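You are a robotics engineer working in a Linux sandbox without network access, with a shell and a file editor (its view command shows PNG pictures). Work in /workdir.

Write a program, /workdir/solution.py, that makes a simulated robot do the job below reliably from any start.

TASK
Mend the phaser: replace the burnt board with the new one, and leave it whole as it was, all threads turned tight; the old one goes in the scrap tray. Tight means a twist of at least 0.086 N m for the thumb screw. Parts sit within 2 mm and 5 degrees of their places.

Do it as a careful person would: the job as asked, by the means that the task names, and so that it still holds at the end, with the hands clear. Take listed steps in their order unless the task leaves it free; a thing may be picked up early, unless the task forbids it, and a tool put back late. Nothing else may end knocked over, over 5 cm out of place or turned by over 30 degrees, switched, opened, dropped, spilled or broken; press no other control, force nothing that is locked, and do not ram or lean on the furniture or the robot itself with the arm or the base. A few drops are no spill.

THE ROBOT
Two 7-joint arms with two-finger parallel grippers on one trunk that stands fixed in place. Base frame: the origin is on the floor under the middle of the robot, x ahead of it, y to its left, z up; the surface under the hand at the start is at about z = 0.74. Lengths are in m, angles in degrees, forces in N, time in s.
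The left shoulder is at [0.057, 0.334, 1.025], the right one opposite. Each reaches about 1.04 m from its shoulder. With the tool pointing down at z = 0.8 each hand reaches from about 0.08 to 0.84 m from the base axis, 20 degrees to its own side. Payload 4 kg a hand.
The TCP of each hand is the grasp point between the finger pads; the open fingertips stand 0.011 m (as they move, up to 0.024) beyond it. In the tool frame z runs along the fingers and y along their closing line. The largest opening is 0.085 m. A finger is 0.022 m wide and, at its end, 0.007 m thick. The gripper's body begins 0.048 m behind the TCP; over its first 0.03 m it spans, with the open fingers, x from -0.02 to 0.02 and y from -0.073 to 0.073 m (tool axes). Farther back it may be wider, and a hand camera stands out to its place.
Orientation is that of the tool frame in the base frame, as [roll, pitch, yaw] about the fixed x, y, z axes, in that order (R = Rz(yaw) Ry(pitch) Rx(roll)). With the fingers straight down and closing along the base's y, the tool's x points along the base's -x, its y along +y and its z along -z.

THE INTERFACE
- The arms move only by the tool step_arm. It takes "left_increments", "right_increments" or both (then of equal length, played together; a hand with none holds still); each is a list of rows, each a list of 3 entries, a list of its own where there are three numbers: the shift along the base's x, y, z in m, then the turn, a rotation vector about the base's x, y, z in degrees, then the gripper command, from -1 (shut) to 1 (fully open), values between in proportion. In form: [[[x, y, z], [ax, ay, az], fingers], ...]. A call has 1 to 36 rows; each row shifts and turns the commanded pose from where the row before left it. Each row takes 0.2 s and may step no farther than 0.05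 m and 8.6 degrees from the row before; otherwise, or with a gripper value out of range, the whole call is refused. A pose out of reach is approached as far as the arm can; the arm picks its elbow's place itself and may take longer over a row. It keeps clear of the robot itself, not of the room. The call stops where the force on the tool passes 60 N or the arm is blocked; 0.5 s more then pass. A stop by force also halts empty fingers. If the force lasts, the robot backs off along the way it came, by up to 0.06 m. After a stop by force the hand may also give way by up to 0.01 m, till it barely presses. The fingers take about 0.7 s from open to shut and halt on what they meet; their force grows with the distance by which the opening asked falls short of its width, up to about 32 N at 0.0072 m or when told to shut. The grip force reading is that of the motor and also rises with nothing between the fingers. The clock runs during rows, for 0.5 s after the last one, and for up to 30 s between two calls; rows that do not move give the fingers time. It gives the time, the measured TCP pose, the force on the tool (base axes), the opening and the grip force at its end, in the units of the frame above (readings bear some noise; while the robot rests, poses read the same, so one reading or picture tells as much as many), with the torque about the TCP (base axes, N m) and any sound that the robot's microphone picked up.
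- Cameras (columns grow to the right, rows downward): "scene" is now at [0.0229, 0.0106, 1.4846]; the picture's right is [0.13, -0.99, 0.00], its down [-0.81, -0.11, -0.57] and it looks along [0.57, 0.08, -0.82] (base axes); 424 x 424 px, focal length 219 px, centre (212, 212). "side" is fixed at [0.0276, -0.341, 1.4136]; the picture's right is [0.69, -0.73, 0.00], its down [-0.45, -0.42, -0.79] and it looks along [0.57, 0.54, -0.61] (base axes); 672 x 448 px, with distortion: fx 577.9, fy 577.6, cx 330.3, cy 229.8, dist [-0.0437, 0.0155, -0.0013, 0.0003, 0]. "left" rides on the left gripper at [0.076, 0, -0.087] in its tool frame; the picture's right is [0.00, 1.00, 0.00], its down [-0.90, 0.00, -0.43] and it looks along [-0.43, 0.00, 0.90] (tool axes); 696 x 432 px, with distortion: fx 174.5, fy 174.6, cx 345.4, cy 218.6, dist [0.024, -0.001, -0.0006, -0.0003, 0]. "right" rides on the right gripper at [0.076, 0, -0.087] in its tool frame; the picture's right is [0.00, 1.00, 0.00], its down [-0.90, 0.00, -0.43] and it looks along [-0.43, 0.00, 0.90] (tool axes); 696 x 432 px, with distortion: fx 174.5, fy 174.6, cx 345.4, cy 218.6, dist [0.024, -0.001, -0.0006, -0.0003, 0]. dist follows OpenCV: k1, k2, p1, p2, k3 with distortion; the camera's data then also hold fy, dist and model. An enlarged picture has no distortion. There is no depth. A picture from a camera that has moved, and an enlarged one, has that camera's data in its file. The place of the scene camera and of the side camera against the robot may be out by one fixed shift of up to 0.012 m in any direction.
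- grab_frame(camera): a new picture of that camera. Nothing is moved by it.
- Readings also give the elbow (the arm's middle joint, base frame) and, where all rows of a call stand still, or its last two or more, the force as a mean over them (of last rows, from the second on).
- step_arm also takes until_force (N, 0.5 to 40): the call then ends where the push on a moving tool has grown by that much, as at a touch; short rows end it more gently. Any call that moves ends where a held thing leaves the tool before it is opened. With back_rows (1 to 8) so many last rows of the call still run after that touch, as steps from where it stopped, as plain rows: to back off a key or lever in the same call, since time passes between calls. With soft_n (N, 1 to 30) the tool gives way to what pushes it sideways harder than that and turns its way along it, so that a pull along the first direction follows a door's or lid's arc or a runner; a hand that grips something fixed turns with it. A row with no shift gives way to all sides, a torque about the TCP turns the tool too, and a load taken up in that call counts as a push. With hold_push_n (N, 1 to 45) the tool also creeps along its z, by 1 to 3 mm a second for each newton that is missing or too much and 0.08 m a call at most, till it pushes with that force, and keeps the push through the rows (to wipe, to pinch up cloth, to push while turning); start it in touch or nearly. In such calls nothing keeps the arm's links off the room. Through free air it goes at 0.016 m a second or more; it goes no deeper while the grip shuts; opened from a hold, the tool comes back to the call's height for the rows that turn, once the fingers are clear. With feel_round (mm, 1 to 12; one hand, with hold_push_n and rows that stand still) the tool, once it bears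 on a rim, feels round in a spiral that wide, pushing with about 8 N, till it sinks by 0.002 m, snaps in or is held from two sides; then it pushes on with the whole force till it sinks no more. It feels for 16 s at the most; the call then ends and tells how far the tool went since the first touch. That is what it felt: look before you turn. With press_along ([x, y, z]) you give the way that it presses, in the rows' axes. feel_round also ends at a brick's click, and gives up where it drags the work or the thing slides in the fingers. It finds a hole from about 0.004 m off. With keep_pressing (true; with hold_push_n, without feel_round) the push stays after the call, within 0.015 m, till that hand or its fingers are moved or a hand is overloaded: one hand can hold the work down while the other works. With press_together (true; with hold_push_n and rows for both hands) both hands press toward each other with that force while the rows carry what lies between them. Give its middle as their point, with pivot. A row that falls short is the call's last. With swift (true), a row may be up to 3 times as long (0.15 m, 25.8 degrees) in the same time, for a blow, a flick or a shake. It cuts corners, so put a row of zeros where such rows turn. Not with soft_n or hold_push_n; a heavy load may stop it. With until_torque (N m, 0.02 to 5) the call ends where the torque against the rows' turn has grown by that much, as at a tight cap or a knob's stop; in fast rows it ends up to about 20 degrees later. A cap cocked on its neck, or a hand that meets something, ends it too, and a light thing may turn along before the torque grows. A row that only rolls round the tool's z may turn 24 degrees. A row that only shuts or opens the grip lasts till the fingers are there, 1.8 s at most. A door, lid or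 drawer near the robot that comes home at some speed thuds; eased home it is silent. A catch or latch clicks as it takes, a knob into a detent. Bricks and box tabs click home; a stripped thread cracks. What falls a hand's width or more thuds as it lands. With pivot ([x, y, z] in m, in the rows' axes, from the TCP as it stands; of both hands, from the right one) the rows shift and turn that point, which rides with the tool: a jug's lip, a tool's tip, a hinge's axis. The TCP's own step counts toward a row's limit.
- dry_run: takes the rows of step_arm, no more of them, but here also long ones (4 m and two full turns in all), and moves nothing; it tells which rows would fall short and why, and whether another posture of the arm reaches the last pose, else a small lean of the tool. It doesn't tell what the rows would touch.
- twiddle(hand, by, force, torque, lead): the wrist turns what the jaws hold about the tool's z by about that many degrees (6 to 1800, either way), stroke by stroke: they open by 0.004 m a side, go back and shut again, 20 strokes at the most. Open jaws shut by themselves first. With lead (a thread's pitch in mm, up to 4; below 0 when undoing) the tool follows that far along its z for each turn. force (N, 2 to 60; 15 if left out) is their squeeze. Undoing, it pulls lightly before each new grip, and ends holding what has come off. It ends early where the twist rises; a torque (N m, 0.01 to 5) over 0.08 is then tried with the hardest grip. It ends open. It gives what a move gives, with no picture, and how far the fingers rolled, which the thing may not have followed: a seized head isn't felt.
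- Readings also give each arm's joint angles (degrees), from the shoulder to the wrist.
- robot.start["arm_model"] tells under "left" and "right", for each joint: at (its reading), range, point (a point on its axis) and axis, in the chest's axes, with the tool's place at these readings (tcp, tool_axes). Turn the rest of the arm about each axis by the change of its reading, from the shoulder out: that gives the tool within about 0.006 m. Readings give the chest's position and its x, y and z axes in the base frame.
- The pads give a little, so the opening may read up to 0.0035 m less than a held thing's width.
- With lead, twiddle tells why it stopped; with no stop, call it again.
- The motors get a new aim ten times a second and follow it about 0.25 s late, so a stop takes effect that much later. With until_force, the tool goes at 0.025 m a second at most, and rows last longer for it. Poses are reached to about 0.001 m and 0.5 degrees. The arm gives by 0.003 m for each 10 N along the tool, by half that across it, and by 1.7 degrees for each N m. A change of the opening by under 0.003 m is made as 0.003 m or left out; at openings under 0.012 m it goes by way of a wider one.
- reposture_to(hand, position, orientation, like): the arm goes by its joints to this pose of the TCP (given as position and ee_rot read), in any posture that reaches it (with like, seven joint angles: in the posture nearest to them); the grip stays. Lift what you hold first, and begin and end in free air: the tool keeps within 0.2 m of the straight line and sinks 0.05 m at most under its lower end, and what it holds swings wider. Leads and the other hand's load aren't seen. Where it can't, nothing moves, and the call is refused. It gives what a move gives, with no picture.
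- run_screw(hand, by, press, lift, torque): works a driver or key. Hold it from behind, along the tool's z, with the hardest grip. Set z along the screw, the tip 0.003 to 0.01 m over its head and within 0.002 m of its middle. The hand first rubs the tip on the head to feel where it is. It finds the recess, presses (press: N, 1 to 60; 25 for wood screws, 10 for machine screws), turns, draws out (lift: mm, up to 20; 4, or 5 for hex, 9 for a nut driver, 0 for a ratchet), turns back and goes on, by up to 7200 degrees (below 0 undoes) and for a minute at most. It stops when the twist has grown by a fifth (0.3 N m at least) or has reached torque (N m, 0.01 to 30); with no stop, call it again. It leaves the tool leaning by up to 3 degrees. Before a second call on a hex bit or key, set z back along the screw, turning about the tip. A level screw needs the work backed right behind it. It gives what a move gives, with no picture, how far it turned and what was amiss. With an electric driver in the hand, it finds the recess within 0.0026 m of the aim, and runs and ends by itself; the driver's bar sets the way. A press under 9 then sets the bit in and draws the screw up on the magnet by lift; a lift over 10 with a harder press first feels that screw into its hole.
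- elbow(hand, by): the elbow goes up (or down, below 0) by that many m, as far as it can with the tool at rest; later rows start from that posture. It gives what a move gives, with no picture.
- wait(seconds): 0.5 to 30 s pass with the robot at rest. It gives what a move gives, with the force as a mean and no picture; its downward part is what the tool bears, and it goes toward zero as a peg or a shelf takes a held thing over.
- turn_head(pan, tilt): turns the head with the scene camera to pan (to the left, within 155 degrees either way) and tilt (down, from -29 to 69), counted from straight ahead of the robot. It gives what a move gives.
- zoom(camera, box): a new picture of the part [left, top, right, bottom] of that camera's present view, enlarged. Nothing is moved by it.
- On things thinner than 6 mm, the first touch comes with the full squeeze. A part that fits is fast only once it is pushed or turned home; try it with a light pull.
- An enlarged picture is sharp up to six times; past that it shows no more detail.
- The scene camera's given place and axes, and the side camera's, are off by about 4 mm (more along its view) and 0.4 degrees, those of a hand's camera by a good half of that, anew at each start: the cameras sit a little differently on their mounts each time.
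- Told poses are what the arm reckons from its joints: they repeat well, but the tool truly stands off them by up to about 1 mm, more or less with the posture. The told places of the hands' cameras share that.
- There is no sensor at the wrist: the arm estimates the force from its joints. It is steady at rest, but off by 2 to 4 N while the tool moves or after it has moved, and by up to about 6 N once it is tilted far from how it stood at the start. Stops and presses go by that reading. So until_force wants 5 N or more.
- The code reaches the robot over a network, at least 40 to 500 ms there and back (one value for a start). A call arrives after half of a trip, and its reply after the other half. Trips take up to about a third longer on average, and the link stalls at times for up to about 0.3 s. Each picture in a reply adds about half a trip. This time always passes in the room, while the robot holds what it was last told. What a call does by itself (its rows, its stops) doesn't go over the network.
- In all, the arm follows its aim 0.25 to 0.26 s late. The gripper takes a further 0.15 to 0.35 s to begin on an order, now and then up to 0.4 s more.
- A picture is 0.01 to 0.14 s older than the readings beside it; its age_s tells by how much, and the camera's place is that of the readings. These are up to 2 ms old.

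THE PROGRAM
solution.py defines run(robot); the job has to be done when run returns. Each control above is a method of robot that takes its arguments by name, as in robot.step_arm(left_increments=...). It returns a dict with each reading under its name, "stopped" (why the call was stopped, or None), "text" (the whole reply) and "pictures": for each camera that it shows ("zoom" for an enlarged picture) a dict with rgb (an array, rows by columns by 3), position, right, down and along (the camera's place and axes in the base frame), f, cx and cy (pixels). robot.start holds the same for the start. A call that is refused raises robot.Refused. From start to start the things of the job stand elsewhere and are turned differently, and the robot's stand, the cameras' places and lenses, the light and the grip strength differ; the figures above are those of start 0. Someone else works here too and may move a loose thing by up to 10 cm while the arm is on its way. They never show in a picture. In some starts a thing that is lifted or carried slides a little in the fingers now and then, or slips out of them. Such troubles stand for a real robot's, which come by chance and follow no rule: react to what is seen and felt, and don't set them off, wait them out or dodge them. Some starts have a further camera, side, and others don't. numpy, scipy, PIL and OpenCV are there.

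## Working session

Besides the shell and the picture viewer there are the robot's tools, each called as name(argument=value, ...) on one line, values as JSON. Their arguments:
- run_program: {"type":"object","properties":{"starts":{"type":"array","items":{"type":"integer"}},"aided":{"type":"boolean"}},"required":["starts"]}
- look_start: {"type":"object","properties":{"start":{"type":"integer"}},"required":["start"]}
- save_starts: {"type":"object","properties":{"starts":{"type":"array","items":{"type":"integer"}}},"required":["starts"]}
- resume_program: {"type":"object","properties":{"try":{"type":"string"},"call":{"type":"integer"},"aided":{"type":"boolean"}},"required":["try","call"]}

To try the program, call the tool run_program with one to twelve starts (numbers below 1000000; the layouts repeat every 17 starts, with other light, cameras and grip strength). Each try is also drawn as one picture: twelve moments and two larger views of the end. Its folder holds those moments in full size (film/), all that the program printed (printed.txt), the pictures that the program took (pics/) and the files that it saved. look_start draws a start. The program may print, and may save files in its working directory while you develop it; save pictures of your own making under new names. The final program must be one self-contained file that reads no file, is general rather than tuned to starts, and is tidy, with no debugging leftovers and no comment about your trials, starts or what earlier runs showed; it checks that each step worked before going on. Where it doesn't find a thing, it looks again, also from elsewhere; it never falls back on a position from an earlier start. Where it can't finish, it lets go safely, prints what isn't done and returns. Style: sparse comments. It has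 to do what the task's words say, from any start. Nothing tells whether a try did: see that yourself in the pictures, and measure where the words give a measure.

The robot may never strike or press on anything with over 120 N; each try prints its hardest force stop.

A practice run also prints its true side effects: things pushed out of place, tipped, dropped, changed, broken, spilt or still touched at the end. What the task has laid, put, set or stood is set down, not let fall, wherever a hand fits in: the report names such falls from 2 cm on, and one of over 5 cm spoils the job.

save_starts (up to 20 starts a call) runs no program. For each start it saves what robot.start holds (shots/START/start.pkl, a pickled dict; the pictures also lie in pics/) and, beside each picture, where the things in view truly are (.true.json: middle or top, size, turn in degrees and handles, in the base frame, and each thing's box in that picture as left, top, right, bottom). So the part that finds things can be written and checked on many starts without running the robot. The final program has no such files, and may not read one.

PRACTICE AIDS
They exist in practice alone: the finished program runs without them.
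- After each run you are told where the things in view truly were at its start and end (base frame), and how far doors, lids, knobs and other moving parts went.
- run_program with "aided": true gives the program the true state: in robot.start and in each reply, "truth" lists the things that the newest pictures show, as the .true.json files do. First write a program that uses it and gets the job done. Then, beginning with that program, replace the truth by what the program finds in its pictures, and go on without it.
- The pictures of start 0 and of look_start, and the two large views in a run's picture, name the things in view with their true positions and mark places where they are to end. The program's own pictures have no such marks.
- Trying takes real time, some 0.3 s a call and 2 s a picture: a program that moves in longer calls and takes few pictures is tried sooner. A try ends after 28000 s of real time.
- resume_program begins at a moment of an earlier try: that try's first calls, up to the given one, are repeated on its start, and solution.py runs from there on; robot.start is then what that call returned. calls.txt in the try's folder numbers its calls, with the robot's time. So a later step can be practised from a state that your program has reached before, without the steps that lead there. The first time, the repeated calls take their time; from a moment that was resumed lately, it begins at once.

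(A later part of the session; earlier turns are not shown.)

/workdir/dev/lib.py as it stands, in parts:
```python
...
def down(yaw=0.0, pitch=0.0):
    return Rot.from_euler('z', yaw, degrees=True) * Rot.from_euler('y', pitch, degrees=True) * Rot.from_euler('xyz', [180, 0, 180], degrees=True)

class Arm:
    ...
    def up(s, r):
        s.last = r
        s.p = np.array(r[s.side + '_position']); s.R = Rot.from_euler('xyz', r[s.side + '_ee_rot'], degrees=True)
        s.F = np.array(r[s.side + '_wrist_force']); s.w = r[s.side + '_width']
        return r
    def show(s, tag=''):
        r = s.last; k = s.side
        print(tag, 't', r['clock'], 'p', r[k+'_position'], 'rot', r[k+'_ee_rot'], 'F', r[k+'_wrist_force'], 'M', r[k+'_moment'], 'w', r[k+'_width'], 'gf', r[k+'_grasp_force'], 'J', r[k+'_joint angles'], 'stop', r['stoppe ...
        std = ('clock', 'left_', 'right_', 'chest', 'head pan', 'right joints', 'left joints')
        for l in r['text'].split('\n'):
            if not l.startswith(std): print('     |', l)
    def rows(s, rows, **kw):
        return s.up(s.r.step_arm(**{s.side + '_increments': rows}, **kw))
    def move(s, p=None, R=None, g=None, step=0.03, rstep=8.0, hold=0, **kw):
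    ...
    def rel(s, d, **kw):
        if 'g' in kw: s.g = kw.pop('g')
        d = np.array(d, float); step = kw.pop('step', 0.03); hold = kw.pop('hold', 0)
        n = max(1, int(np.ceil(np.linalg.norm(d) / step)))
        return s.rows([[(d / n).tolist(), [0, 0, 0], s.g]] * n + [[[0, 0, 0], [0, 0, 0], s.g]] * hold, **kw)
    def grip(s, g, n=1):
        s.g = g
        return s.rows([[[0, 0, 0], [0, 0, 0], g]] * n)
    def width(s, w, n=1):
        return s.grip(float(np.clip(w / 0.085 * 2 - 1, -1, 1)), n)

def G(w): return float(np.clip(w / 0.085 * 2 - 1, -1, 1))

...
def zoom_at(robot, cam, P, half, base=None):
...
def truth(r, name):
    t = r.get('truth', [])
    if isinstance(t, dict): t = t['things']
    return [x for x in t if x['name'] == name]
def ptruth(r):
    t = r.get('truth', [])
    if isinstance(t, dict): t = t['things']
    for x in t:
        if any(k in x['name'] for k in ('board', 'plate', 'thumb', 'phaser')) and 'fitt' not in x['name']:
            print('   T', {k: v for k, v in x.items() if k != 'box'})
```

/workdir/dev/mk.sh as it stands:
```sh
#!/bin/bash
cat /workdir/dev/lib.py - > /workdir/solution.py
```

```bash
cd /workdir; d=$(ls -d runs/* | tail -1); echo $d; cat $d/printed.txt; ls $d/pics | grep png; cat $d/calls.txt
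```

```text
runs/004_start0
 t 1.4 p [0.42, 0.3492, 1.0499] rot [-179.9, 0.2, -180.0] F [1.4, -1.9, -1.3] M [0.17, 0.12, -0.13] w 0.0853 gf 0.0 J [-60.0, 29.3, -86.2, 95.9, 29.5, 82.8, 150.4] stop None
 t 4.0 p [0.3992, -0.0505, 0.8002] rot [-179.9, 0.0, 179.9] F [-0.4, -0.4, 0.6] M [0.08, -0.13, 0.12] w 0.0 gf 26.1 J [19.7, 41.0, -29.6, 105.7, 29.6, 41.2, 113.9] stop None
w t 4.9 p [0.3995, -0.0503, 0.8003] rot [-180.0, -0.1, 179.9] F [-0.5, -0.4, 0.1] M [0.08, -0.14, 0.1] w 0.0 gf 25.5 J [19.6, 41.1, -29.7, 105.6, 29.5, 41.2, 113.9] stop None
touch t 9.7 p [0.3992, -0.0503, 0.7639] rot [-180.0, -0.1, 179.9] F [-1.5, 0.2, 0.1] M [-0.13, -0.14, 0.21] w 0.0 gf 25.6 J [21.5, 44.8, -26.9, 106.8, 32.6, 36.2, 111.3] stop stopped in row 21 (right hand): the force on the tool changed by as much as was asked; the commanded pose now lies on the row's line, as far along as the tool got
     | stopped in row 21 (right hand): the force on the tool changed by as much as was asked; the commanded pose now lies on the row's line, as far along as the tool got
wait t 10.8 p [0.3996, -0.0504, 0.7639] rot [-180.0, -0.1, 179.9] F [-1.0, 0.1, -0.7] M [-0.12, -0.14, 0.22] w 0.0 gf 25.9 J [21.5, 44.8, -26.9, 106.8, 32.6, 36.2, 111.4] stop None
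 t 11.6 p [0.4004, -0.0495, 0.7803] rot [-180.0, 0.0, 179.9] F [-1.5, 0.7, -3.2] M [-0.11, -0.29, -0.06] w 0.0 gf 25.9 J [20.6, 43.2, -28.4, 106.2, 31.4, 38.6, 112.3] stop None
w t 13.0 p [0.4005, -0.0494, 0.7804] rot [-180.0, 0.0, 179.9] F [-1.6, 0.7, -3.3] M [-0.11, -0.3, -0.06] w 0.0169 gf 0.1 J [20.6, 43.2, -28.4, 106.1, 31.4, 38.6, 112.4] stop None
touch t 15.8 p [0.4, -0.0502, 0.7643] rot [-180.0, 0.0, 179.9] F [-2.2, -1.5, -2.2] M [0.28, -0.37, 0.13] w 0.0169 gf 0.1 J [21.3, 44.9, -27.1, 106.7, 32.8, 36.4, 111.2] stop stopped in row 11 (right hand): the force on the tool changed by as much as was asked; the commanded pose now lies on the row's line, as far along as the tool got
     | stopped in row 11 (right hand): the force on the tool changed by as much as was asked; the commanded pose now lies on the row's line, as far along as the tool got
wait t 16.9 p [0.4003, -0.0501, 0.7643] rot [-180.0, 0.0, 179.9] F [-1.8, -1.4, -2.8] M [0.26, -0.38, 0.12] w 0.0169 gf 0.0 J [21.3, 44.9, -27.1, 106.7, 32.8, 36.4, 111.2] stop None
 t 17.7 p [0.3997, -0.0497, 0.78] rot [-180.0, 0.0, 179.9] F [-0.5, -0.9, -2.3] M [0.13, -0.03, -0.07] w 0.0169 gf 0.1 J [20.6, 43.2, -28.5, 106.3, 31.7, 38.5, 112.0] stop None
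w t 19.2 p [0.3998, -0.0496, 0.7799] rot [-180.0, 0.0, 179.9] F [-0.7, -0.9, -2.3] M [0.12, -0.06, -0.08] w 0.04 gf 0.0 J [20.6, 43.3, -28.5, 106.3, 31.7, 38.5, 112.0] stop None
touch t 22.0 p [0.3997, -0.0501, 0.7625] rot [-180.0, 0.0, 179.9] F [-1.8, 0.1, 0.3] M [-0.08, -0.1, 0.22] w 0.04 gf 0.1 J [21.3, 45.1, -27.1, 106.8, 33.2, 36.1, 110.9] stop stopped in row 11 (right hand): the force on the tool changed by as much as was asked; the commanded pose now lies on the row's line, as far along as the tool got
     | stopped in row 11 (right hand): the force on the tool changed by as much as was asked; the commanded pose now lies on the row's line, as far along as the tool got
wait t 23.1 p [0.3999, -0.0501, 0.7625] rot [-180.0, 0.0, 179.9] F [-1.5, 0.1, -0.4] M [-0.07, -0.11, 0.21] w 0.04 gf 0.1 J [21.4, 45.1, -27.1, 106.8, 33.2, 36.1, 110.9] stop None
 t 23.9 p [0.3999, -0.0502, 0.7801] rot [-180.0, 0.1, 179.9] F [0.0, -1.9, -0.9] M [0.3, 0.03, -0.21] w 0.04 gf 0.1 J [20.4, 43.3, -28.7, 106.4, 31.9, 38.5, 111.9] stop None
 t 25.5 p [0.3997, -0.0496, 0.9002] rot [179.9, 0.0, 179.9] F [-1.2, -0.7, -3.6] M [0.01, -0.23, 0.02] w 0.0299 gf 0.0 J [14.3, 32.3, -37.6, 99.4, 23.1, 56.1, 119.2] stop None
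 t 27.3 p [0.5503, -0.0127, 0.8995] rot [180.0, -0.2, -180.0] F [-0.6, -1.3, -2.2] M [0.01, -0.08, -0.09] w 0.0299 gf 0.1 J [16.7, 48.9, -34.5, 66.9, 26.5, 71.9, 130.1] stop None
 t 29.3 p [0.5494, -0.0129, 0.8377] rot [-180.0, 0.0, -180.0] F [-0.1, 0.1, -1.8] M [-0.05, 0.03, 0.27] w 0.0299 gf 0.1 J [16.9, 52.6, -32.9, 71.6, 28.7, 63.9, 128.0] stop None
tw t 97.6 p [0.5492, -0.0123, 0.8395] rot [-179.8, 0.0, 179.9] F [-1.5, -0.5, -3.4] M [0.04, -0.21, -0.18] w 0.0256 gf 0.0 J [15.3, 53.6, -37.2, 71.3, 32.5, 65.5, 125.5] stop None
     | fingers rolled: -720.0
     | strokes: 5
dict_keys(['stopped', 'text', 'clock', 'left_position', 'left_ee_rot', 'left_wrist_force', 'left_mean force', 'left_moment', 'left_width', 'left_grasp_force', 'left_joint angles', 'left_elbow', 'right_position', 'right_ee_rot', 'right_wrist_force', 'right_mean force', 'right_moment', 'right_width', 'right_grasp_force', 'right_joint angles', 'right_elbow', 'chest position', 'chest axes', 'head pan, tilt', 'fingers rolled', 'strokes', 'truth', 'pictures'])
   T {'name': 'back plate', 'centre': [0.549, 0.04, 0.813], 'size': [0.118, 0.058, 0.016], 'yaw': -90.0, 'tilt': 0, 'foot_top_z': [0.805, 0.821]}
   T {'name': 'new board', 'centre': [0.582, 0.253, 0.752], 'size': [0.058, 0.044, 0.024], 'yaw': 123.0, 'tilt': 0, 'foot_top_z': [0.74, 0.764]}
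   T {'name': 'thumb screw', 'centre': [0.549, 0.092, 0.813], 'size': [0.017, 0.017, 0.023], 'yaw': -90.0, 'tilt': 0, 'foot_top_z': [0.802, 0.825]}
   T {'name': 'thumb screw', 'centre': [0.549, -0.013, 0.815], 'size': [0.017, 0.017, 0.023], 'yaw': -91.0, 'tilt': 0, 'foot_top_z': [0.803, 0.826]}
   T {'name': 'phaser pedal', 'centre': [0.549, 0.04, 0.783], 'size': [0.118, 0.058, 0.049], 'yaw': -90.0, 'tilt': 0, 'foot_top_z': [0.759, 0.808]}
   T {'name': 'back plate', 'centre': [0.549, 0.04, 0.813], 'size': [0.118, 0.058, 0.016], 'yaw': -90.0, 'tilt': 0, 'foot_top_z': [0.805, 0.821]}
   T {'name': 'new board', 'centre': [0.582, 0.253, 0.752], 'size': [0.058, 0.044, 0.024], 'yaw': 123.0, 'tilt': 0, 'foot_top_z': [0.74, 0.764]}
   T {'name': 'thumb screw', 'centre': [0.549, 0.092, 0.813], 'size': [0.017, 0.017, 0.023], 'yaw': -90.0, 'tilt': 0, 'foot_top_z': [0.802, 0.825]}
   T {'name': 'thumb screw', 'centre': [0.549, -0.013, 0.815], 'size': [0.017, 0.017, 0.023], 'yaw': -91.0, 'tilt': 0, 'foot_top_z': [0.803, 0.826]}
   T {'name': 'phaser pedal', 'centre': [0.549, 0.04, 0.783], 'size': [0.118, 0.058, 0.049], 'yaw': -90.0, 'tilt': 0, 'foot_top_z': [0.759, 0.808]}
000_left.png
000_right.png
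000_scene.png
000_side.png
021_right.png
022_zoom.png
024_right.png
025_zoom.png
028_right.png
029_zoom.png
030_side.png
031_zoom.png
1 1.4 s step_arm
2 4.0 s step_arm
3 4.9 s step_arm
4 9.7 s step_arm
5 10.8 s wait
6 11.6 s step_arm
7 13.0 s step_arm
8 15.8 s step_arm
9 16.9 s wait
10 17.7 s step_arm
11 19.2 s step_arm
12 22.0 s step_arm
13 23.1 s wait
14 23.9 s step_arm
15 25.5 s step_arm
16 27.3 s step_arm
17 27.4 s grab_frame
18 27.6 s zoom
19 29.3 s step_arm
20 29.6 s grab_frame
21 29.8 s zoom
22 97.6 s twiddle
23 97.7 s grab_frame
24 97.9 s zoom
25 98.0 s grab_frame
26 98.2 s zoom
```

View /workdir/runs/004_start0/pics/022_zoom.png

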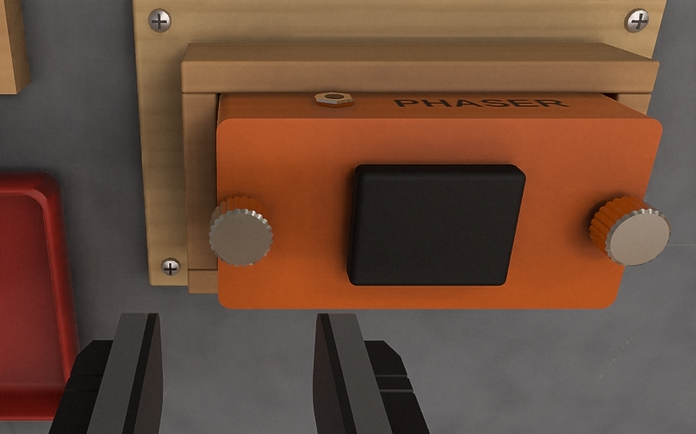

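View /workdir/runs/004_start0/pics/029_zoom.png

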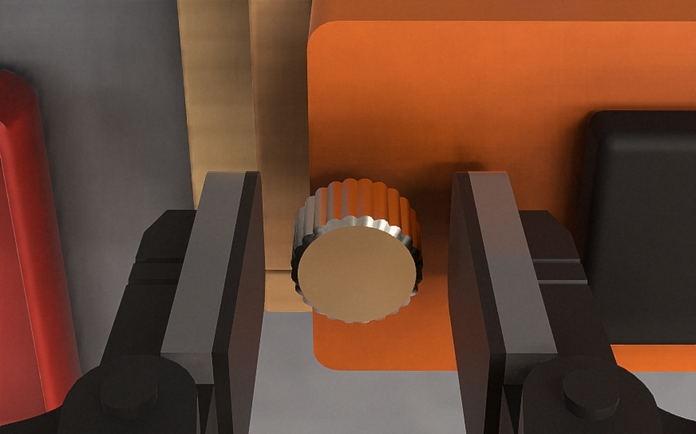

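View /workdir/runs/004_start0/pics/031_zoom.png

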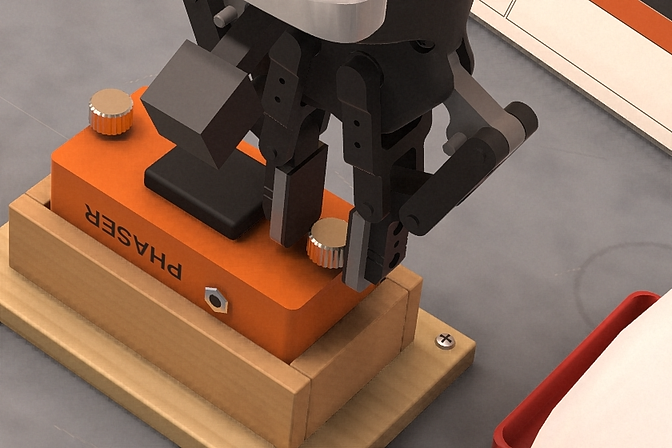

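```bash
cd /workdir; dev/mk.sh <<'E'
def run(robot):
    R=Arm(robot,'right',G(0.0256))
    r=R.up(robot.twiddle(hand='right',by=-1800,lead=-0.7)); R.show('tw')
    r=zoom_at(robot,'right',[0.55,-0.0125,0.815],0.03); ptruth(r)
    r=zoom_at(robot,'side',[0.55,-0.0125,0.815],0.08)
E
```

```text
(no output)
```

resume_program(try="runs/004_start0", call=22, aided=true)

```text
start 0: the program ran to its end; ended at 167 s after 5 calls; force stops 0; side effects: none; picture: runs/005_start0/film.png
truly, at the start (base frame, m): back plate middle [0.55, 0.04, 0.813], turned -90.0 degrees; new board middle [0.582, 0.253, 0.752], turned 123.0 degrees; thumb screw middle [0.55, 0.093, 0.813], turned -90.0 degrees; thumb screw middle [0.55, -0.012, 0.813], turned -90.0 degrees; scrap top [0.612, -0.143, 0.744], turned -90.0 degrees; screw block middle [0.505, -0.13, 0.749], turned -90.0 degrees; pole piece middle [0.532, -0.246, 0.759], turned -90.0 degrees; pole piece middle [0.568, -0.246, 0.759], turned -90.0 degrees; pole piece middle [0.532, -0.278, 0.759], turned -90.0 degrees; scrap tray middle [0.612, -0.143, 0.751], turned -90.0 degrees; pole piece middle [0.568, -0.278, 0.759], turned -90.0 degrees; pole piece middle [0.532, -0.31, 0.759], turned -90.0 degrees; phaser pedal middle [0.55, 0.04, 0.783], turned -90.0 degrees; pole piece middle [0.568, -0.31, 0.759], turned -90.0 degrees; pole block middle [0.55, -0.294, 0.748], turned -90.0 degrees; pole piece middle [0.532, -0.342, 0.759], turned -90.0 degrees
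truly, at the end (base frame, m): back plate middle [0.55, 0.04, 0.813], turned -90.0 degrees; new board middle [0.582, 0.253, 0.752], turned 123.0 degrees; thumb screw middle [0.55, 0.092, 0.813], turned -90.0 degrees; thumb screw middle [0.55, -0.013, 0.816], turned -51.0 degrees; scrap top [0.612, -0.143, 0.744], turned -90.0 degrees; phaser pedal middle [0.55, 0.04, 0.783], turned -90.0 degrees; screw block middle [0.505, -0.13, 0.749], turned -90.0 degrees; scrap tray middle [0.612, -0.143, 0.751], turned -90.0 degrees; pole piece middle [0.532, -0.246, 0.759], turned -90.0 degrees; pole piece middle [0.568, -0.246, 0.759], turned -90.0 degrees; pole piece middle [0.532, -0.278, 0.759], turned -90.0 degrees; pole piece middle [0.568, -0.278, 0.759], turned -90.0 degrees; pole block middle [0.55, -0.294, 0.748], turned -90.0 degrees; pole piece middle [0.532, -0.31, 0.759], turned -90.0 degrees; pole piece middle [0.568, -0.31, 0.759], turned -90.0 degrees; maple spacer middle [0.636, -0.298, 0.754], turned -90.0 degrees
tw t 166.4 p [0.5495, -0.0124, 0.8415] rot [179.9, 0.4, -140.0] F [-0.8, 0.0, -1.7] M [-0.2, -0.03, 0.11] w 0.0256 gf 0.1 J [11.1, 56.3, -47.0, 71.8, 40.9, 68.1, 160.6] stop None
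     | fingers rolled: -760.0
     | strokes: 5
   T {'name': 'back plate', 'centre': [0.55, 0.04, 0.813], 'size': [0.118, 0.058, 0.016], 'yaw': -90.0, 'tilt': 0, 'foot_top_z': [0.805, 0.821]}
   T {'name': 'new board', 'centre': [0.582, 0.253, 0.752], 'size': [0.058, 0.044, 0.024], 'yaw': 123.0, 'tilt': 0, 'foot_top_z': [0.74, 0.764]}
   T {'name': 'thumb screw', 'centre': [0.55, 0.092, 0.813], 'size': [0.017, 0.017, 0.023], 'yaw': -90.0, 'tilt': 0, 'foot_top_z': [0.802, 0.825]}
   T {'name': 'thumb screw', 'centre': [0.55, -0.013, 0.816], 'size': [0.017, 0.017, 0.023], 'yaw': -51.0, 'tilt': 0, 'foot_top_z': [0.805, 0.828]}
   T {'name': 'phaser pedal', 'centre': [0.55, 0.04, 0.783], 'size': [0.118, 0.058, 0.049], 'yaw': -90.0, 'tilt': 0, 'foot_top_z': [0.759, 0.808]}
```

```bash
cd /workdir; d=$(ls -d runs/* | tail -1); echo $d; ls $d/pics | grep png; tail -8 $d/calls.txt
```

```text
runs/005_start0
031_right.png
032_zoom.png
033_side.png
034_zoom.png
20 29.6 s grab_frame
21 29.8 s zoom
22 97.6 s twiddle
23 166.4 s twiddle
24 166.5 s grab_frame
25 166.7 s zoom
26 166.8 s grab_frame
27 167.0 s zoom
```

```bash
cd /workdir; dev/mk.sh <<'E'
def run(robot):
    R=Arm(robot,'right',G(0.0256))
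    for i in range(4):
        r=R.up(robot.twiddle(hand='right',by=-720,lead=-0.7)); R.show('tw')
        r=zoom_at(robot,'right',[0.55,-0.0125,0.815],0.03); ptruth(r)
        if R.w<0.02: break
    r=zoom_at(robot,'side',[0.55,-0.0125,0.815],0.08)
E
```

```text
(no output)
```

resume_program(try="runs/005_start0", call=23, aided=true)

```text
start 0: the program ran to its end; ended at 233 s after 5 calls; force stops 0; side effects: fp screw1 is still touched; picture: runs/006_start0/film.png
truly, at the start (base frame, m): back plate middle [0.55, 0.04, 0.813], turned -90.0 degrees; new board middle [0.582, 0.253, 0.752], turned 123.0 degrees; thumb screw middle [0.55, 0.093, 0.813], turned -90.0 degrees; thumb screw middle [0.55, -0.012, 0.813], turned -90.0 degrees; scrap top [0.612, -0.143, 0.744], turned -90.0 degrees; screw block middle [0.505, -0.13, 0.749], turned -90.0 degrees; pole piece middle [0.532, -0.246, 0.759], turned -90.0 degrees; pole piece middle [0.568, -0.246, 0.759], turned -90.0 degrees; pole piece middle [0.532, -0.278, 0.759], turned -90.0 degrees; scrap tray middle [0.612, -0.143, 0.751], turned -90.0 degrees; pole piece middle [0.568, -0.278, 0.759], turned -90.0 degrees; pole piece middle [0.532, -0.31, 0.759], turned -90.0 degrees; phaser pedal middle [0.55, 0.04, 0.783], turned -90.0 degrees; pole piece middle [0.568, -0.31, 0.759], turned -90.0 degrees; pole block middle [0.55, -0.294, 0.748], turned -90.0 degrees; pole piece middle [0.532, -0.342, 0.759], turned -90.0 degrees
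truly, at the end (base frame, m): back plate middle [0.549, 0.04, 0.813], turned -90.0 degrees; new board middle [0.582, 0.253, 0.752], turned 123.0 degrees; thumb screw middle [0.549, 0.092, 0.813], turned -90.0 degrees; thumb screw middle [0.549, -0.013, 0.823], turned -52.0 degrees; scrap top [0.612, -0.143, 0.744], turned -90.0 degrees; phaser pedal middle [0.549, 0.04, 0.783], turned -90.0 degrees; screw block middle [0.505, -0.13, 0.749], turned -90.0 degrees; scrap tray middle [0.612, -0.143, 0.751], turned -90.0 degrees; pole piece middle [0.532, -0.246, 0.759], turned -90.0 degrees; pole piece middle [0.568, -0.246, 0.759], turned -90.0 degrees; pole piece middle [0.532, -0.278, 0.759], turned -90.0 degrees; pole piece middle [0.568, -0.278, 0.759], turned -90.0 degrees; pole block middle [0.55, -0.294, 0.748], turned -90.0 degrees; pole piece middle [0.532, -0.31, 0.759], turned -90.0 degrees; maple spacer middle [0.636, -0.298, 0.754], turned -90.0 degrees; ceramic bar middle [0.67, -0.298, 0.754], turned -90.0 degrees
tw t 232.1 p [0.549, -0.0126, 0.848] rot [179.5, -0.1, -140.2] F [-0.4, -1.3, -2.4] M [0.0, 0.02, -0.01] w 0.0169 gf 31.9 J [11.0, 56.4, -47.7, 70.6, 40.4, 69.8, 161.1] stop it has come off its thread and is still held
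     | fingers rolled: -720.0
     | strokes: 5
     | stopped: it has come off its thread and is still held
   T {'name': 'back plate', 'centre': [0.549, 0.04, 0.813], 'size': [0.118, 0.058, 0.016], 'yaw': -90.0, 'tilt': 0, 'foot_top_z': [0.805, 0.821]}
   T {'name': 'new board', 'centre': [0.582, 0.253, 0.752], 'size': [0.058, 0.044, 0.024], 'yaw': 123.0, 'tilt': 0, 'foot_top_z': [0.74, 0.764]}
   T {'name': 'thumb screw', 'centre': [0.549, 0.092, 0.813], 'size': [0.017, 0.017, 0.023], 'yaw': -90.0, 'tilt': 0, 'foot_top_z': [0.802, 0.825]}
   T {'name': 'thumb screw', 'centre': [0.549, -0.013, 0.823], 'size': [0.017, 0.017, 0.023], 'yaw': -52.0, 'tilt': 0, 'foot_top_z': [0.812, 0.835]}
   T {'name': 'phaser pedal', 'centre': [0.549, 0.04, 0.783], 'size': [0.118, 0.058, 0.049], 'yaw': -90.0, 'tilt': 0, 'foot_top_z': [0.759, 0.808]}
```

```bash
cd /workdir; d=$(ls -d runs/* | tail -1); echo $d; ls $d/pics | grep png; tail -12 $d/calls.txt
```

```text
runs/006_start0
034_right.png
035_zoom.png
036_side.png
037_zoom.png
17 27.4 s grab_frame
18 27.6 s zoom
19 29.3 s step_arm
20 29.6 s grab_frame
21 29.8 s zoom
22 97.6 s twiddle
23 166.4 s twiddle
24 232.1 s twiddle
25 232.2 s grab_frame
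26 232.3 s zoom
27 232.6 s grab_frame
28 232.8 s zoom
```

```bash
cd /workdir; dev/mk.sh <<'E'
def run(robot):
    R=Arm(robot,'right',-1)
    R.rel([0,0,0.05],step=0.015); R.show()
    R.move(R=down(0)); R.show()
    r=zoom_at(robot,'right',R.p+[0,0,-0.02],0.025); ptruth(r)
    r=zoom_at(robot,'side',R.p+[0,0,-0.03],0.05); ptruth(r)
    R.move([0.505+0.03,-0.13,0.90],down(0)); R.show()
    R.move([0.505+0.04,-0.13,0.84],down(0)); R.show()
    r=zoom_at(robot,'right',[0.505,-0.13,0.758],0.04); ptruth(r)
    R.move([0.55+0.04,-0.0125,0.90],down(0)); R.show()
    r=zoom_at(robot,'right',[0.55,-0.0125,0.811],0.02); ptruth(r)
E
```

```text
(no output)
```

resume_program(try="runs/006_start0", call=24, aided=true)

```text
start 0: the program ran to its end; ended at 241 s after 13 calls; force stops 0; side effects: fp screw1 is still touched; picture: runs/007_start0/film.png
truly, at the start (base frame, m): back plate middle [0.55, 0.04, 0.813], turned -90.0 degrees; new board middle [0.582, 0.253, 0.752], turned 123.0 degrees; thumb screw middle [0.55, 0.093, 0.813], turned -90.0 degrees; thumb screw middle [0.55, -0.012, 0.813], turned -90.0 degrees; scrap top [0.612, -0.143, 0.744], turned -90.0 degrees; screw block middle [0.505, -0.13, 0.749], turned -90.0 degrees; pole piece middle [0.532, -0.246, 0.759], turned -90.0 degrees; pole piece middle [0.568, -0.246, 0.759], turned -90.0 degrees; pole piece middle [0.532, -0.278, 0.759], turned -90.0 degrees; scrap tray middle [0.612, -0.143, 0.751], turned -90.0 degrees; pole piece middle [0.568, -0.278, 0.759], turned -90.0 degrees; pole piece middle [0.532, -0.31, 0.759], turned -90.0 degrees; phaser pedal middle [0.55, 0.04, 0.783], turned -90.0 degrees; pole piece middle [0.568, -0.31, 0.759], turned -90.0 degrees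; pole block middle [0.55, -0.294, 0.748], turned -90.0 degrees; pole piece middle [0.532, -0.342, 0.759], turned -90.0 degrees
truly, at the end (base frame, m): back plate middle [0.549, 0.04, 0.813], turned -90.0 degrees; new board middle [0.582, 0.253, 0.752], turned 123.0 degrees; thumb screw middle [0.549, 0.092, 0.813], turned -90.0 degrees; thumb screw middle [0.591, -0.013, 0.876], turned -92.0 degrees; scrap top [0.612, -0.143, 0.744], turned -90.0 degrees; phaser pedal middle [0.549, 0.04, 0.783], turned -90.0 degrees; scrap tray middle [0.612, -0.143, 0.751], turned -90.0 degrees; screw block middle [0.505, -0.13, 0.749], turned -90.0 degrees; pole piece middle [0.568, -0.246, 0.759], turned -90.0 degrees; pole piece middle [0.532, -0.246, 0.759], turned -90.0 degrees; pole piece middle [0.568, -0.278, 0.759], turned -90.0 degrees; pole piece middle [0.532, -0.278, 0.759], turned -90.0 degrees; leaflet middle [0.88, 0.106, 0.873], turned -100.0 degrees; pole block middle [0.55, -0.294, 0.748], turned -90.0 degrees; maple spacer middle [0.636, -0.298, 0.754], turned -90.0 degrees; bone top nut middle [0.515, 0.451, 0.753], turned 0.0 degrees
.0, 'tilt': 0, 'foot_top_z': [0.74, 0.764]}
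   T {'name': 'thumb screw', 'centre': [0.549, 0.092, 0.813], 'size': [0.017, 0.017, 0.023], 'yaw': -90.0, 'tilt': 0, 'foot_top_z': [0.802, 0.825]}
   T {'name': 'thumb screw', 'centre': [0.549, -0.013, 0.873], 'size': [0.017, 0.017, 0.023], 'yaw': -92.0, 'tilt': 0, 'foot_top_z': [0.861, 0.885]}
   T {'name': 'phaser pedal', 'centre': [0.549, 0.04, 0.783], 'size': [0.118, 0.058, 0.049], 'yaw': -90.0, 'tilt': 0, 'foot_top_z': [0.759, 0.808]}
 t 237.4 p [0.5346, -0.1311, 0.9005] rot [180.0, -0.1, -179.9] F [-1.5, -1.8, -2.5] M [0.17, -0.2, -0.03] w 0.0169 gf 31.7 J [-1.3, 42.6, -42.7, 83.7, 30.2, 65.6, 133.7] stop None
 t 238.8 p [0.5448, -0.1294, 0.8394] rot [179.9, 0.3, -179.9] F [-1.3, -0.2, -0.8] M [0.08, -0.14, 0.05] w 0.0169 gf 31.1 J [0.2, 47.8, -39.7, 86.2, 34.0, 58.1, 131.4] stop None
   T {'name': 'back plate', 'centre': [0.549, 0.04, 0.813], 'size': [0.118, 0.058, 0.016], 'yaw': -90.0, 'tilt': 0, 'foot_top_z': [0.805, 0.821]}
   T {'name': 'new board', 'centre': [0.582, 0.253, 0.752], 'size': [0.058, 0.044, 0.024], 'yaw': 123.0, 'tilt': 0, 'foot_top_z': [0.74, 0.764]}
   T {'name': 'thumb screw', 'centre': [0.549, 0.092, 0.813], 'size': [0.017, 0.017, 0.023], 'yaw': -90.0, 'tilt': 0, 'foot_top_z': [0.802, 0.825]}
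   T {'name': 'thumb screw', 'centre': [0.545, -0.13, 0.815], 'size': [0.017, 0.017, 0.023], 'yaw': -92.0, 'tilt': 1, 'foot_top_z': [0.803, 0.827]}
   T {'name': 'phaser pedal', 'centre': [0.549, 0.04, 0.783], 'size': [0.118, 0.058, 0.049], 'yaw': -90.0, 'tilt': 0, 'foot_top_z': [0.759, 0.808]}
 t 240.8 p [0.5904, -0.0127, 0.8999] rot [-179.9, -0.2, -180.0] F [-0.6, -1.1, -1.5] M [0.02, -0.16, -0.12] w 0.0169 gf 31.6 J [15.5, 54.6, -39.2, 56.6, 31.7, 78.1, 131.9] stop None
   T {'name': 'back plate', 'centre': [0.549, 0.04, 0.813], 'size': [0.118, 0.058, 0.016], 'yaw': -90.0, 'tilt': 0, 'foot_top_z': [0.805, 0.821]}
   T {'name': 'new board', 'centre': [0.582, 0.253, 0.752], 'size': [0.058, 0.044, 0.024], 'yaw': 123.0, 'tilt': 0, 'foot_top_z': [0.74, 0.764]}
   T {'name': 'thumb screw', 'centre': [0.549, 0.092, 0.813], 'size': [0.017, 0.017, 0.023], 'yaw': -90.0, 'tilt': 0, 'foot_top_z': [0.802, 0.825]}
   T {'name': 'thumb screw', 'centre': [0.591, -0.013, 0.876], 'size': [0.017, 0.017, 0.023], 'yaw': -92.0, 'tilt': 0, 'foot_top_z': [0.864, 0.887]}
   T {'name': 'phaser pedal', 'centre': [0.549, 0.04, 0.783], 'size': [0.118, 0.058, 0.049], 'yaw': -90.0, 'tilt': 0, 'foot_top_z': [0.759, 0.808]}
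```

```bash
cd /workdir; cat > dev/last.py <<'E'
import glob,sys,cv2,numpy as np,os
# tile the zoom pictures of a run into m.png
d=sorted(glob.glob('/workdir/runs/*'))[-1] if len(sys.argv)<2 or sys.argv[1]=='-' else glob.glob('/workdir/runs/'+sys.argv[1]+'*')[0]
fs=sorted(glob.glob(d+'/pics/*zoom.png'))
if len(sys.argv)>2: fs=eval('fs['+sys.argv[2]+']')
cols=int(sys.argv[3]) if len(sys.argv)>3 else 2
ims=[]
for f in fs:
    im=cv2.imread(f); o=np.zeros((448,696,3),np.uint8); o[:im.shape[0],:im.shape[1]]=im
    cv2.putText(o,os.path.basename(f)[:-9],(5,20),0,0.7,(0,255,255),2); ims.append(o)
while len(ims)%cols: ims.append(np.zeros_like(ims[0]))
m=np.vstack([np.hstack(ims[i:i+cols]) for i in range(0,len(ims),cols)])
if m.shape[1]>1800: m=cv2.resize(m,None,fx=1800/m.shape[1],fy=1800/m.shape[1],interpolation=cv2.INTER_AREA)
cv2.imwrite('/workdir/m.png',m); print(d,len(fs))
E
python3 dev/last.py
```

```text
/workdir/runs/007_start0 4
```

View /workdir/m.png

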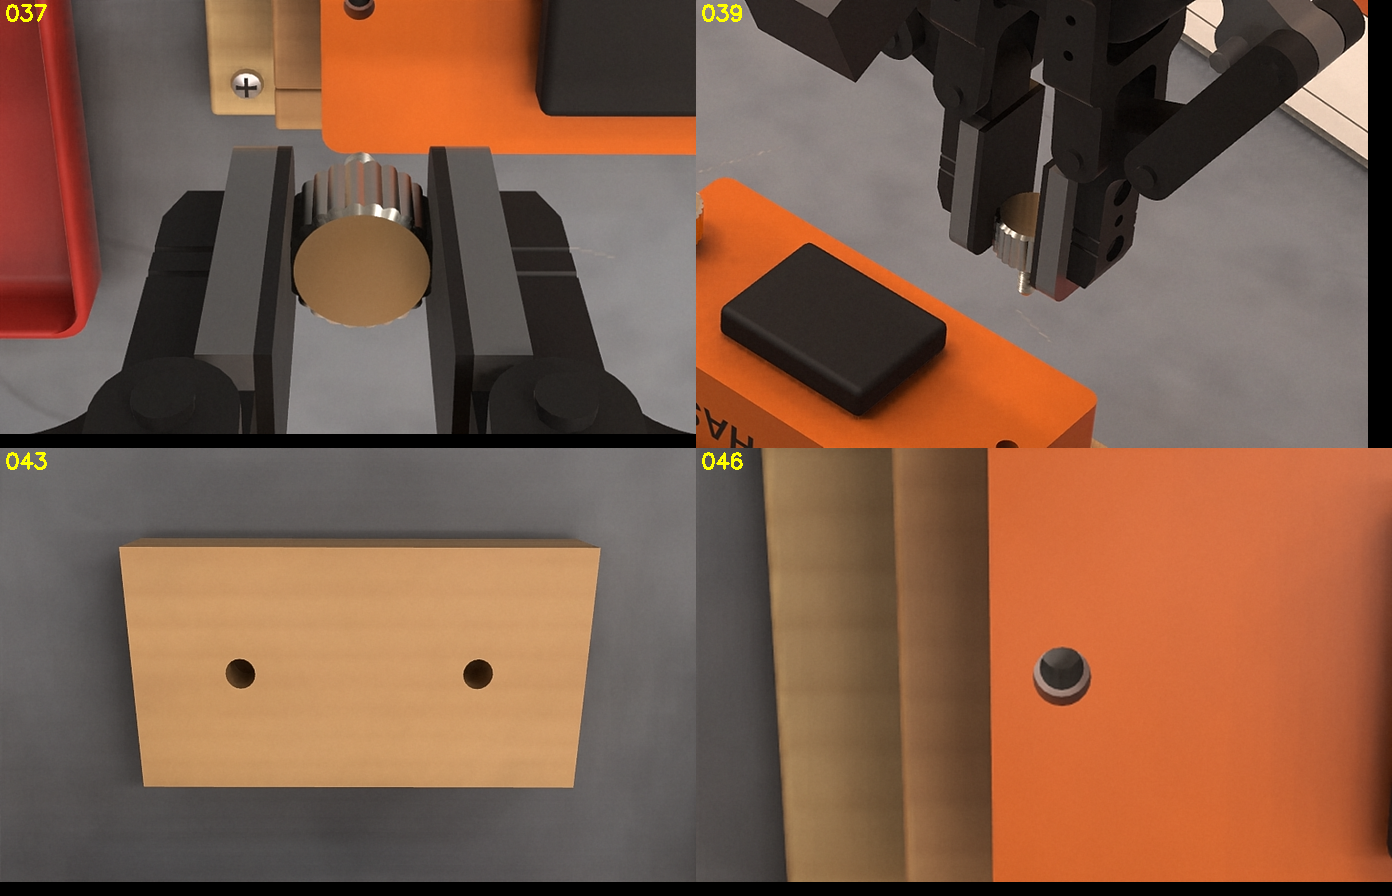

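```bash
cd /workdir; cat >> dev/lib.py <<'E'

def J7(A): return A.last[A.side+'_joint angles'][6]
def roll(A, deg, dz=0.0, step=23.5, **kw):
    n=int(np.ceil(abs(deg)/step))
    return A.rows([[[0,0,dz/n],[0,0,deg/n],A.g]]*n, **kw)
def ccw_room(A): return (170-J7(A)) if A.side=='right' else (J7(A)+170)
def cw_room(A): return (J7(A)+170) if A.side=='right' else (170-J7(A))
E
dev/mk.sh <<'E'
def run(robot):
    L=Arm(robot,'left'); R=Arm(robot,'right')
    L.move([0.42,0.35,1.05],down(0,0)); L.show()
    S=np.array([0.55,-0.0125,0.838])
    R.move(S+[0,0,0.05],down(0),g=G(0.028)); R.show()
    roll(R,-cw_room(R)); R.show('back')
    R.move(S,step=0.015); R.show()
    for i in range(6):
        R.grip(-1); R.show('shut')
        a=min(330,ccw_room(R))
        roll(R,a,dz=a/360*0.0007); R.show('turn %.0f'%a)
        r=robot.grab_frame(camera='right'); print(truth(r,'thumb screw'),truth(r,'phaser pedal'))
        if i==5: break
        R.width(0.028); 
        roll(R,-min(330,cw_room(R))); R.show('back')
    R.rel([0,0,0.01],step=0.002,until_force=6); R.show('pull')
    r=robot.grab_frame(camera='right'); ptruth(r)
E
```

```text
(no output)
```

run_program(starts=[0], aided=true)

```text
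start 0: the program ran to its end; ended at 76 s after 34 calls; force stops 0; side effects: fp screw1 is still touched; picture: runs/008_start0/film.png
truly, at the start (base frame, m): back plate middle [0.55, 0.04, 0.813], turned -90.0 degrees; new board middle [0.582, 0.253, 0.752], turned 123.0 degrees; thumb screw middle [0.55, 0.093, 0.813], turned -90.0 degrees; thumb screw middle [0.55, -0.012, 0.813], turned -90.0 degrees; scrap top [0.612, -0.143, 0.744], turned -90.0 degrees; screw block middle [0.505, -0.13, 0.749], turned -90.0 degrees; pole piece middle [0.532, -0.246, 0.759], turned -90.0 degrees; pole piece middle [0.568, -0.246, 0.759], turned -90.0 degrees; pole piece middle [0.532, -0.278, 0.759], turned -90.0 degrees; scrap tray middle [0.612, -0.143, 0.751], turned -90.0 degrees; pole piece middle [0.568, -0.278, 0.759], turned -90.0 degrees; pole piece middle [0.532, -0.31, 0.759], turned -90.0 degrees; phaser pedal middle [0.55, 0.04, 0.783], turned -90.0 degrees; pole piece middle [0.568, -0.31, 0.759], turned -90.0 degrees; pole block middle [0.55, -0.294, 0.748], turned -90.0 degrees; pole piece middle [0.532, -0.342, 0.759], turned -90.0 degrees
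truly, at the end (base frame, m): back plate middle [0.551, 0.04, 0.813], turned -90.0 degrees; new board middle [0.582, 0.253, 0.752], turned 123.0 degrees; thumb screw middle [0.551, 0.092, 0.814], turned -90.0 degrees; thumb screw middle [0.551, -0.013, 0.817], turned 120.0 degrees; scrap top [0.612, -0.143, 0.744], turned -90.0 degrees; phaser pedal middle [0.551, 0.04, 0.784], turned -90.0 degrees; screw block middle [0.505, -0.13, 0.749], turned -90.0 degrees; scrap tray middle [0.612, -0.143, 0.751], turned -90.0 degrees; pole piece middle [0.532, -0.246, 0.759], turned -90.0 degrees; pole piece middle [0.568, -0.246, 0.759], turned -90.0 degrees; pole piece middle [0.532, -0.278, 0.759], turned -90.0 degrees; pole piece middle [0.568, -0.278, 0.759], turned -90.0 degrees; pole block middle [0.55, -0.294, 0.748], turned -90.0 degrees; pole piece middle [0.532, -0.31, 0.759], turned -90.0 degrees; pole piece middle [0.568, -0.31, 0.759], turned -90.0 degrees; maple spacer middle [0.636, -0.298, 0.754], turned -90.0 degrees
rew', 'centre': [0.551, -0.013, 0.816], 'size': [0.017, 0.017, 0.023], 'yaw': -154.0, 'tilt': 0, 'foot_top_z': [0.805, 0.828]}] [{'name': 'phaser pedal', 'centre': [0.551, 0.04, 0.784], 'size': [0.118, 0.058, 0.049], 'yaw': -90.0, 'tilt': 0, 'foot_top_z': [0.759, 0.808]}]
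back t 68.1 p [0.5498, -0.0127, 0.8372] rot [-179.9, 0.0, -105.8] F [-1.4, -2.7, -0.5] M [0.21, -0.25, -0.04] w 0.0281 gf 0.0 J [62.7, 63.0, 68.8, 74.2, -57.7, 79.2, -102.6] stop None
shut t 69.3 p [0.5501, -0.013, 0.837] rot [-179.9, 0.0, -105.8] F [-0.8, -2.4, -0.8] M [0.22, -0.3, -0.06] w 0.0166 gf 32.0 J [62.6, 63.0, 68.7, 74.2, -57.6, 79.1, -102.6] stop None
turn 273 t 73.8 p [0.5496, -0.0122, 0.8374] rot [179.8, 0.0, 167.1] F [-4.3, 1.3, -0.7] M [0.21, -0.29, 0.05] w 0.0166 gf 31.7 J [7.9, 61.1, -57.6, 71.3, 50.5, 73.0, 102.6] stop None
[{'name': 'thumb screw', 'centre': [0.551, 0.092, 0.814], 'size': [0.017, 0.017, 0.023], 'yaw': -90.0, 'tilt': 0, 'foot_top_z': [0.802, 0.825]}, {'name': 'thumb screw', 'centre': [0.551, -0.013, 0.817], 'size': [0.017, 0.017, 0.023], 'yaw': 119.0, 'tilt': 0, 'foot_top_z': [0.805, 0.828]}] [{'name': 'phaser pedal', 'centre': [0.551, 0.04, 0.784], 'size': [0.118, 0.058, 0.049], 'yaw': -90.0, 'tilt': 0, 'foot_top_z': [0.759, 0.808]}]
pull t 75.3 p [0.5497, -0.0122, 0.8374] rot [179.8, -0.1, 167.5] F [-2.6, 2.5, -1.2] M [0.08, -0.24, -0.04] w 0.0166 gf 31.6 J [7.8, 61.1, -57.7, 71.2, 50.4, 73.0, 103.1] stop stopped in row 3 (right hand): the force on the tool changed by as much as was asked; the commanded pose now lies on the row's line, as far along as the tool got
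     | stopped in row 3 (right hand): the force on the tool changed by as much as was asked; the commanded pose now lies on the row's line, as far along as the tool got
   T {'name': 'back plate', 'centre': [0.551, 0.04, 0.813], 'size': [0.118, 0.058, 0.016], 'yaw': -90.0, 'tilt': 0, 'foot_top_z': [0.805, 0.821]}
   T {'name': 'new board', 'centre': [0.582, 0.253, 0.752], 'size': [0.058, 0.044, 0.024], 'yaw': 123.0, 'tilt': 0, 'foot_top_z': [0.74, 0.764]}
   T {'name': 'thumb screw', 'centre': [0.551, 0.092, 0.814], 'size': [0.017, 0.017, 0.023], 'yaw': -90.0, 'tilt': 0, 'foot_top_z': [0.802, 0.825]}
   T {'name': 'thumb screw', 'centre': [0.551, -0.013, 0.817], 'size': [0.017, 0.017, 0.023], 'yaw': 120.0, 'tilt': 0, 'foot_top_z': [0.805, 0.828]}
   T {'name': 'phaser pedal', 'centre': [0.551, 0.04, 0.784], 'size': [0.118, 0.058, 0.049], 'yaw': -90.0, 'tilt': 0, 'foot_top_z': [0.759, 0.808]}
```

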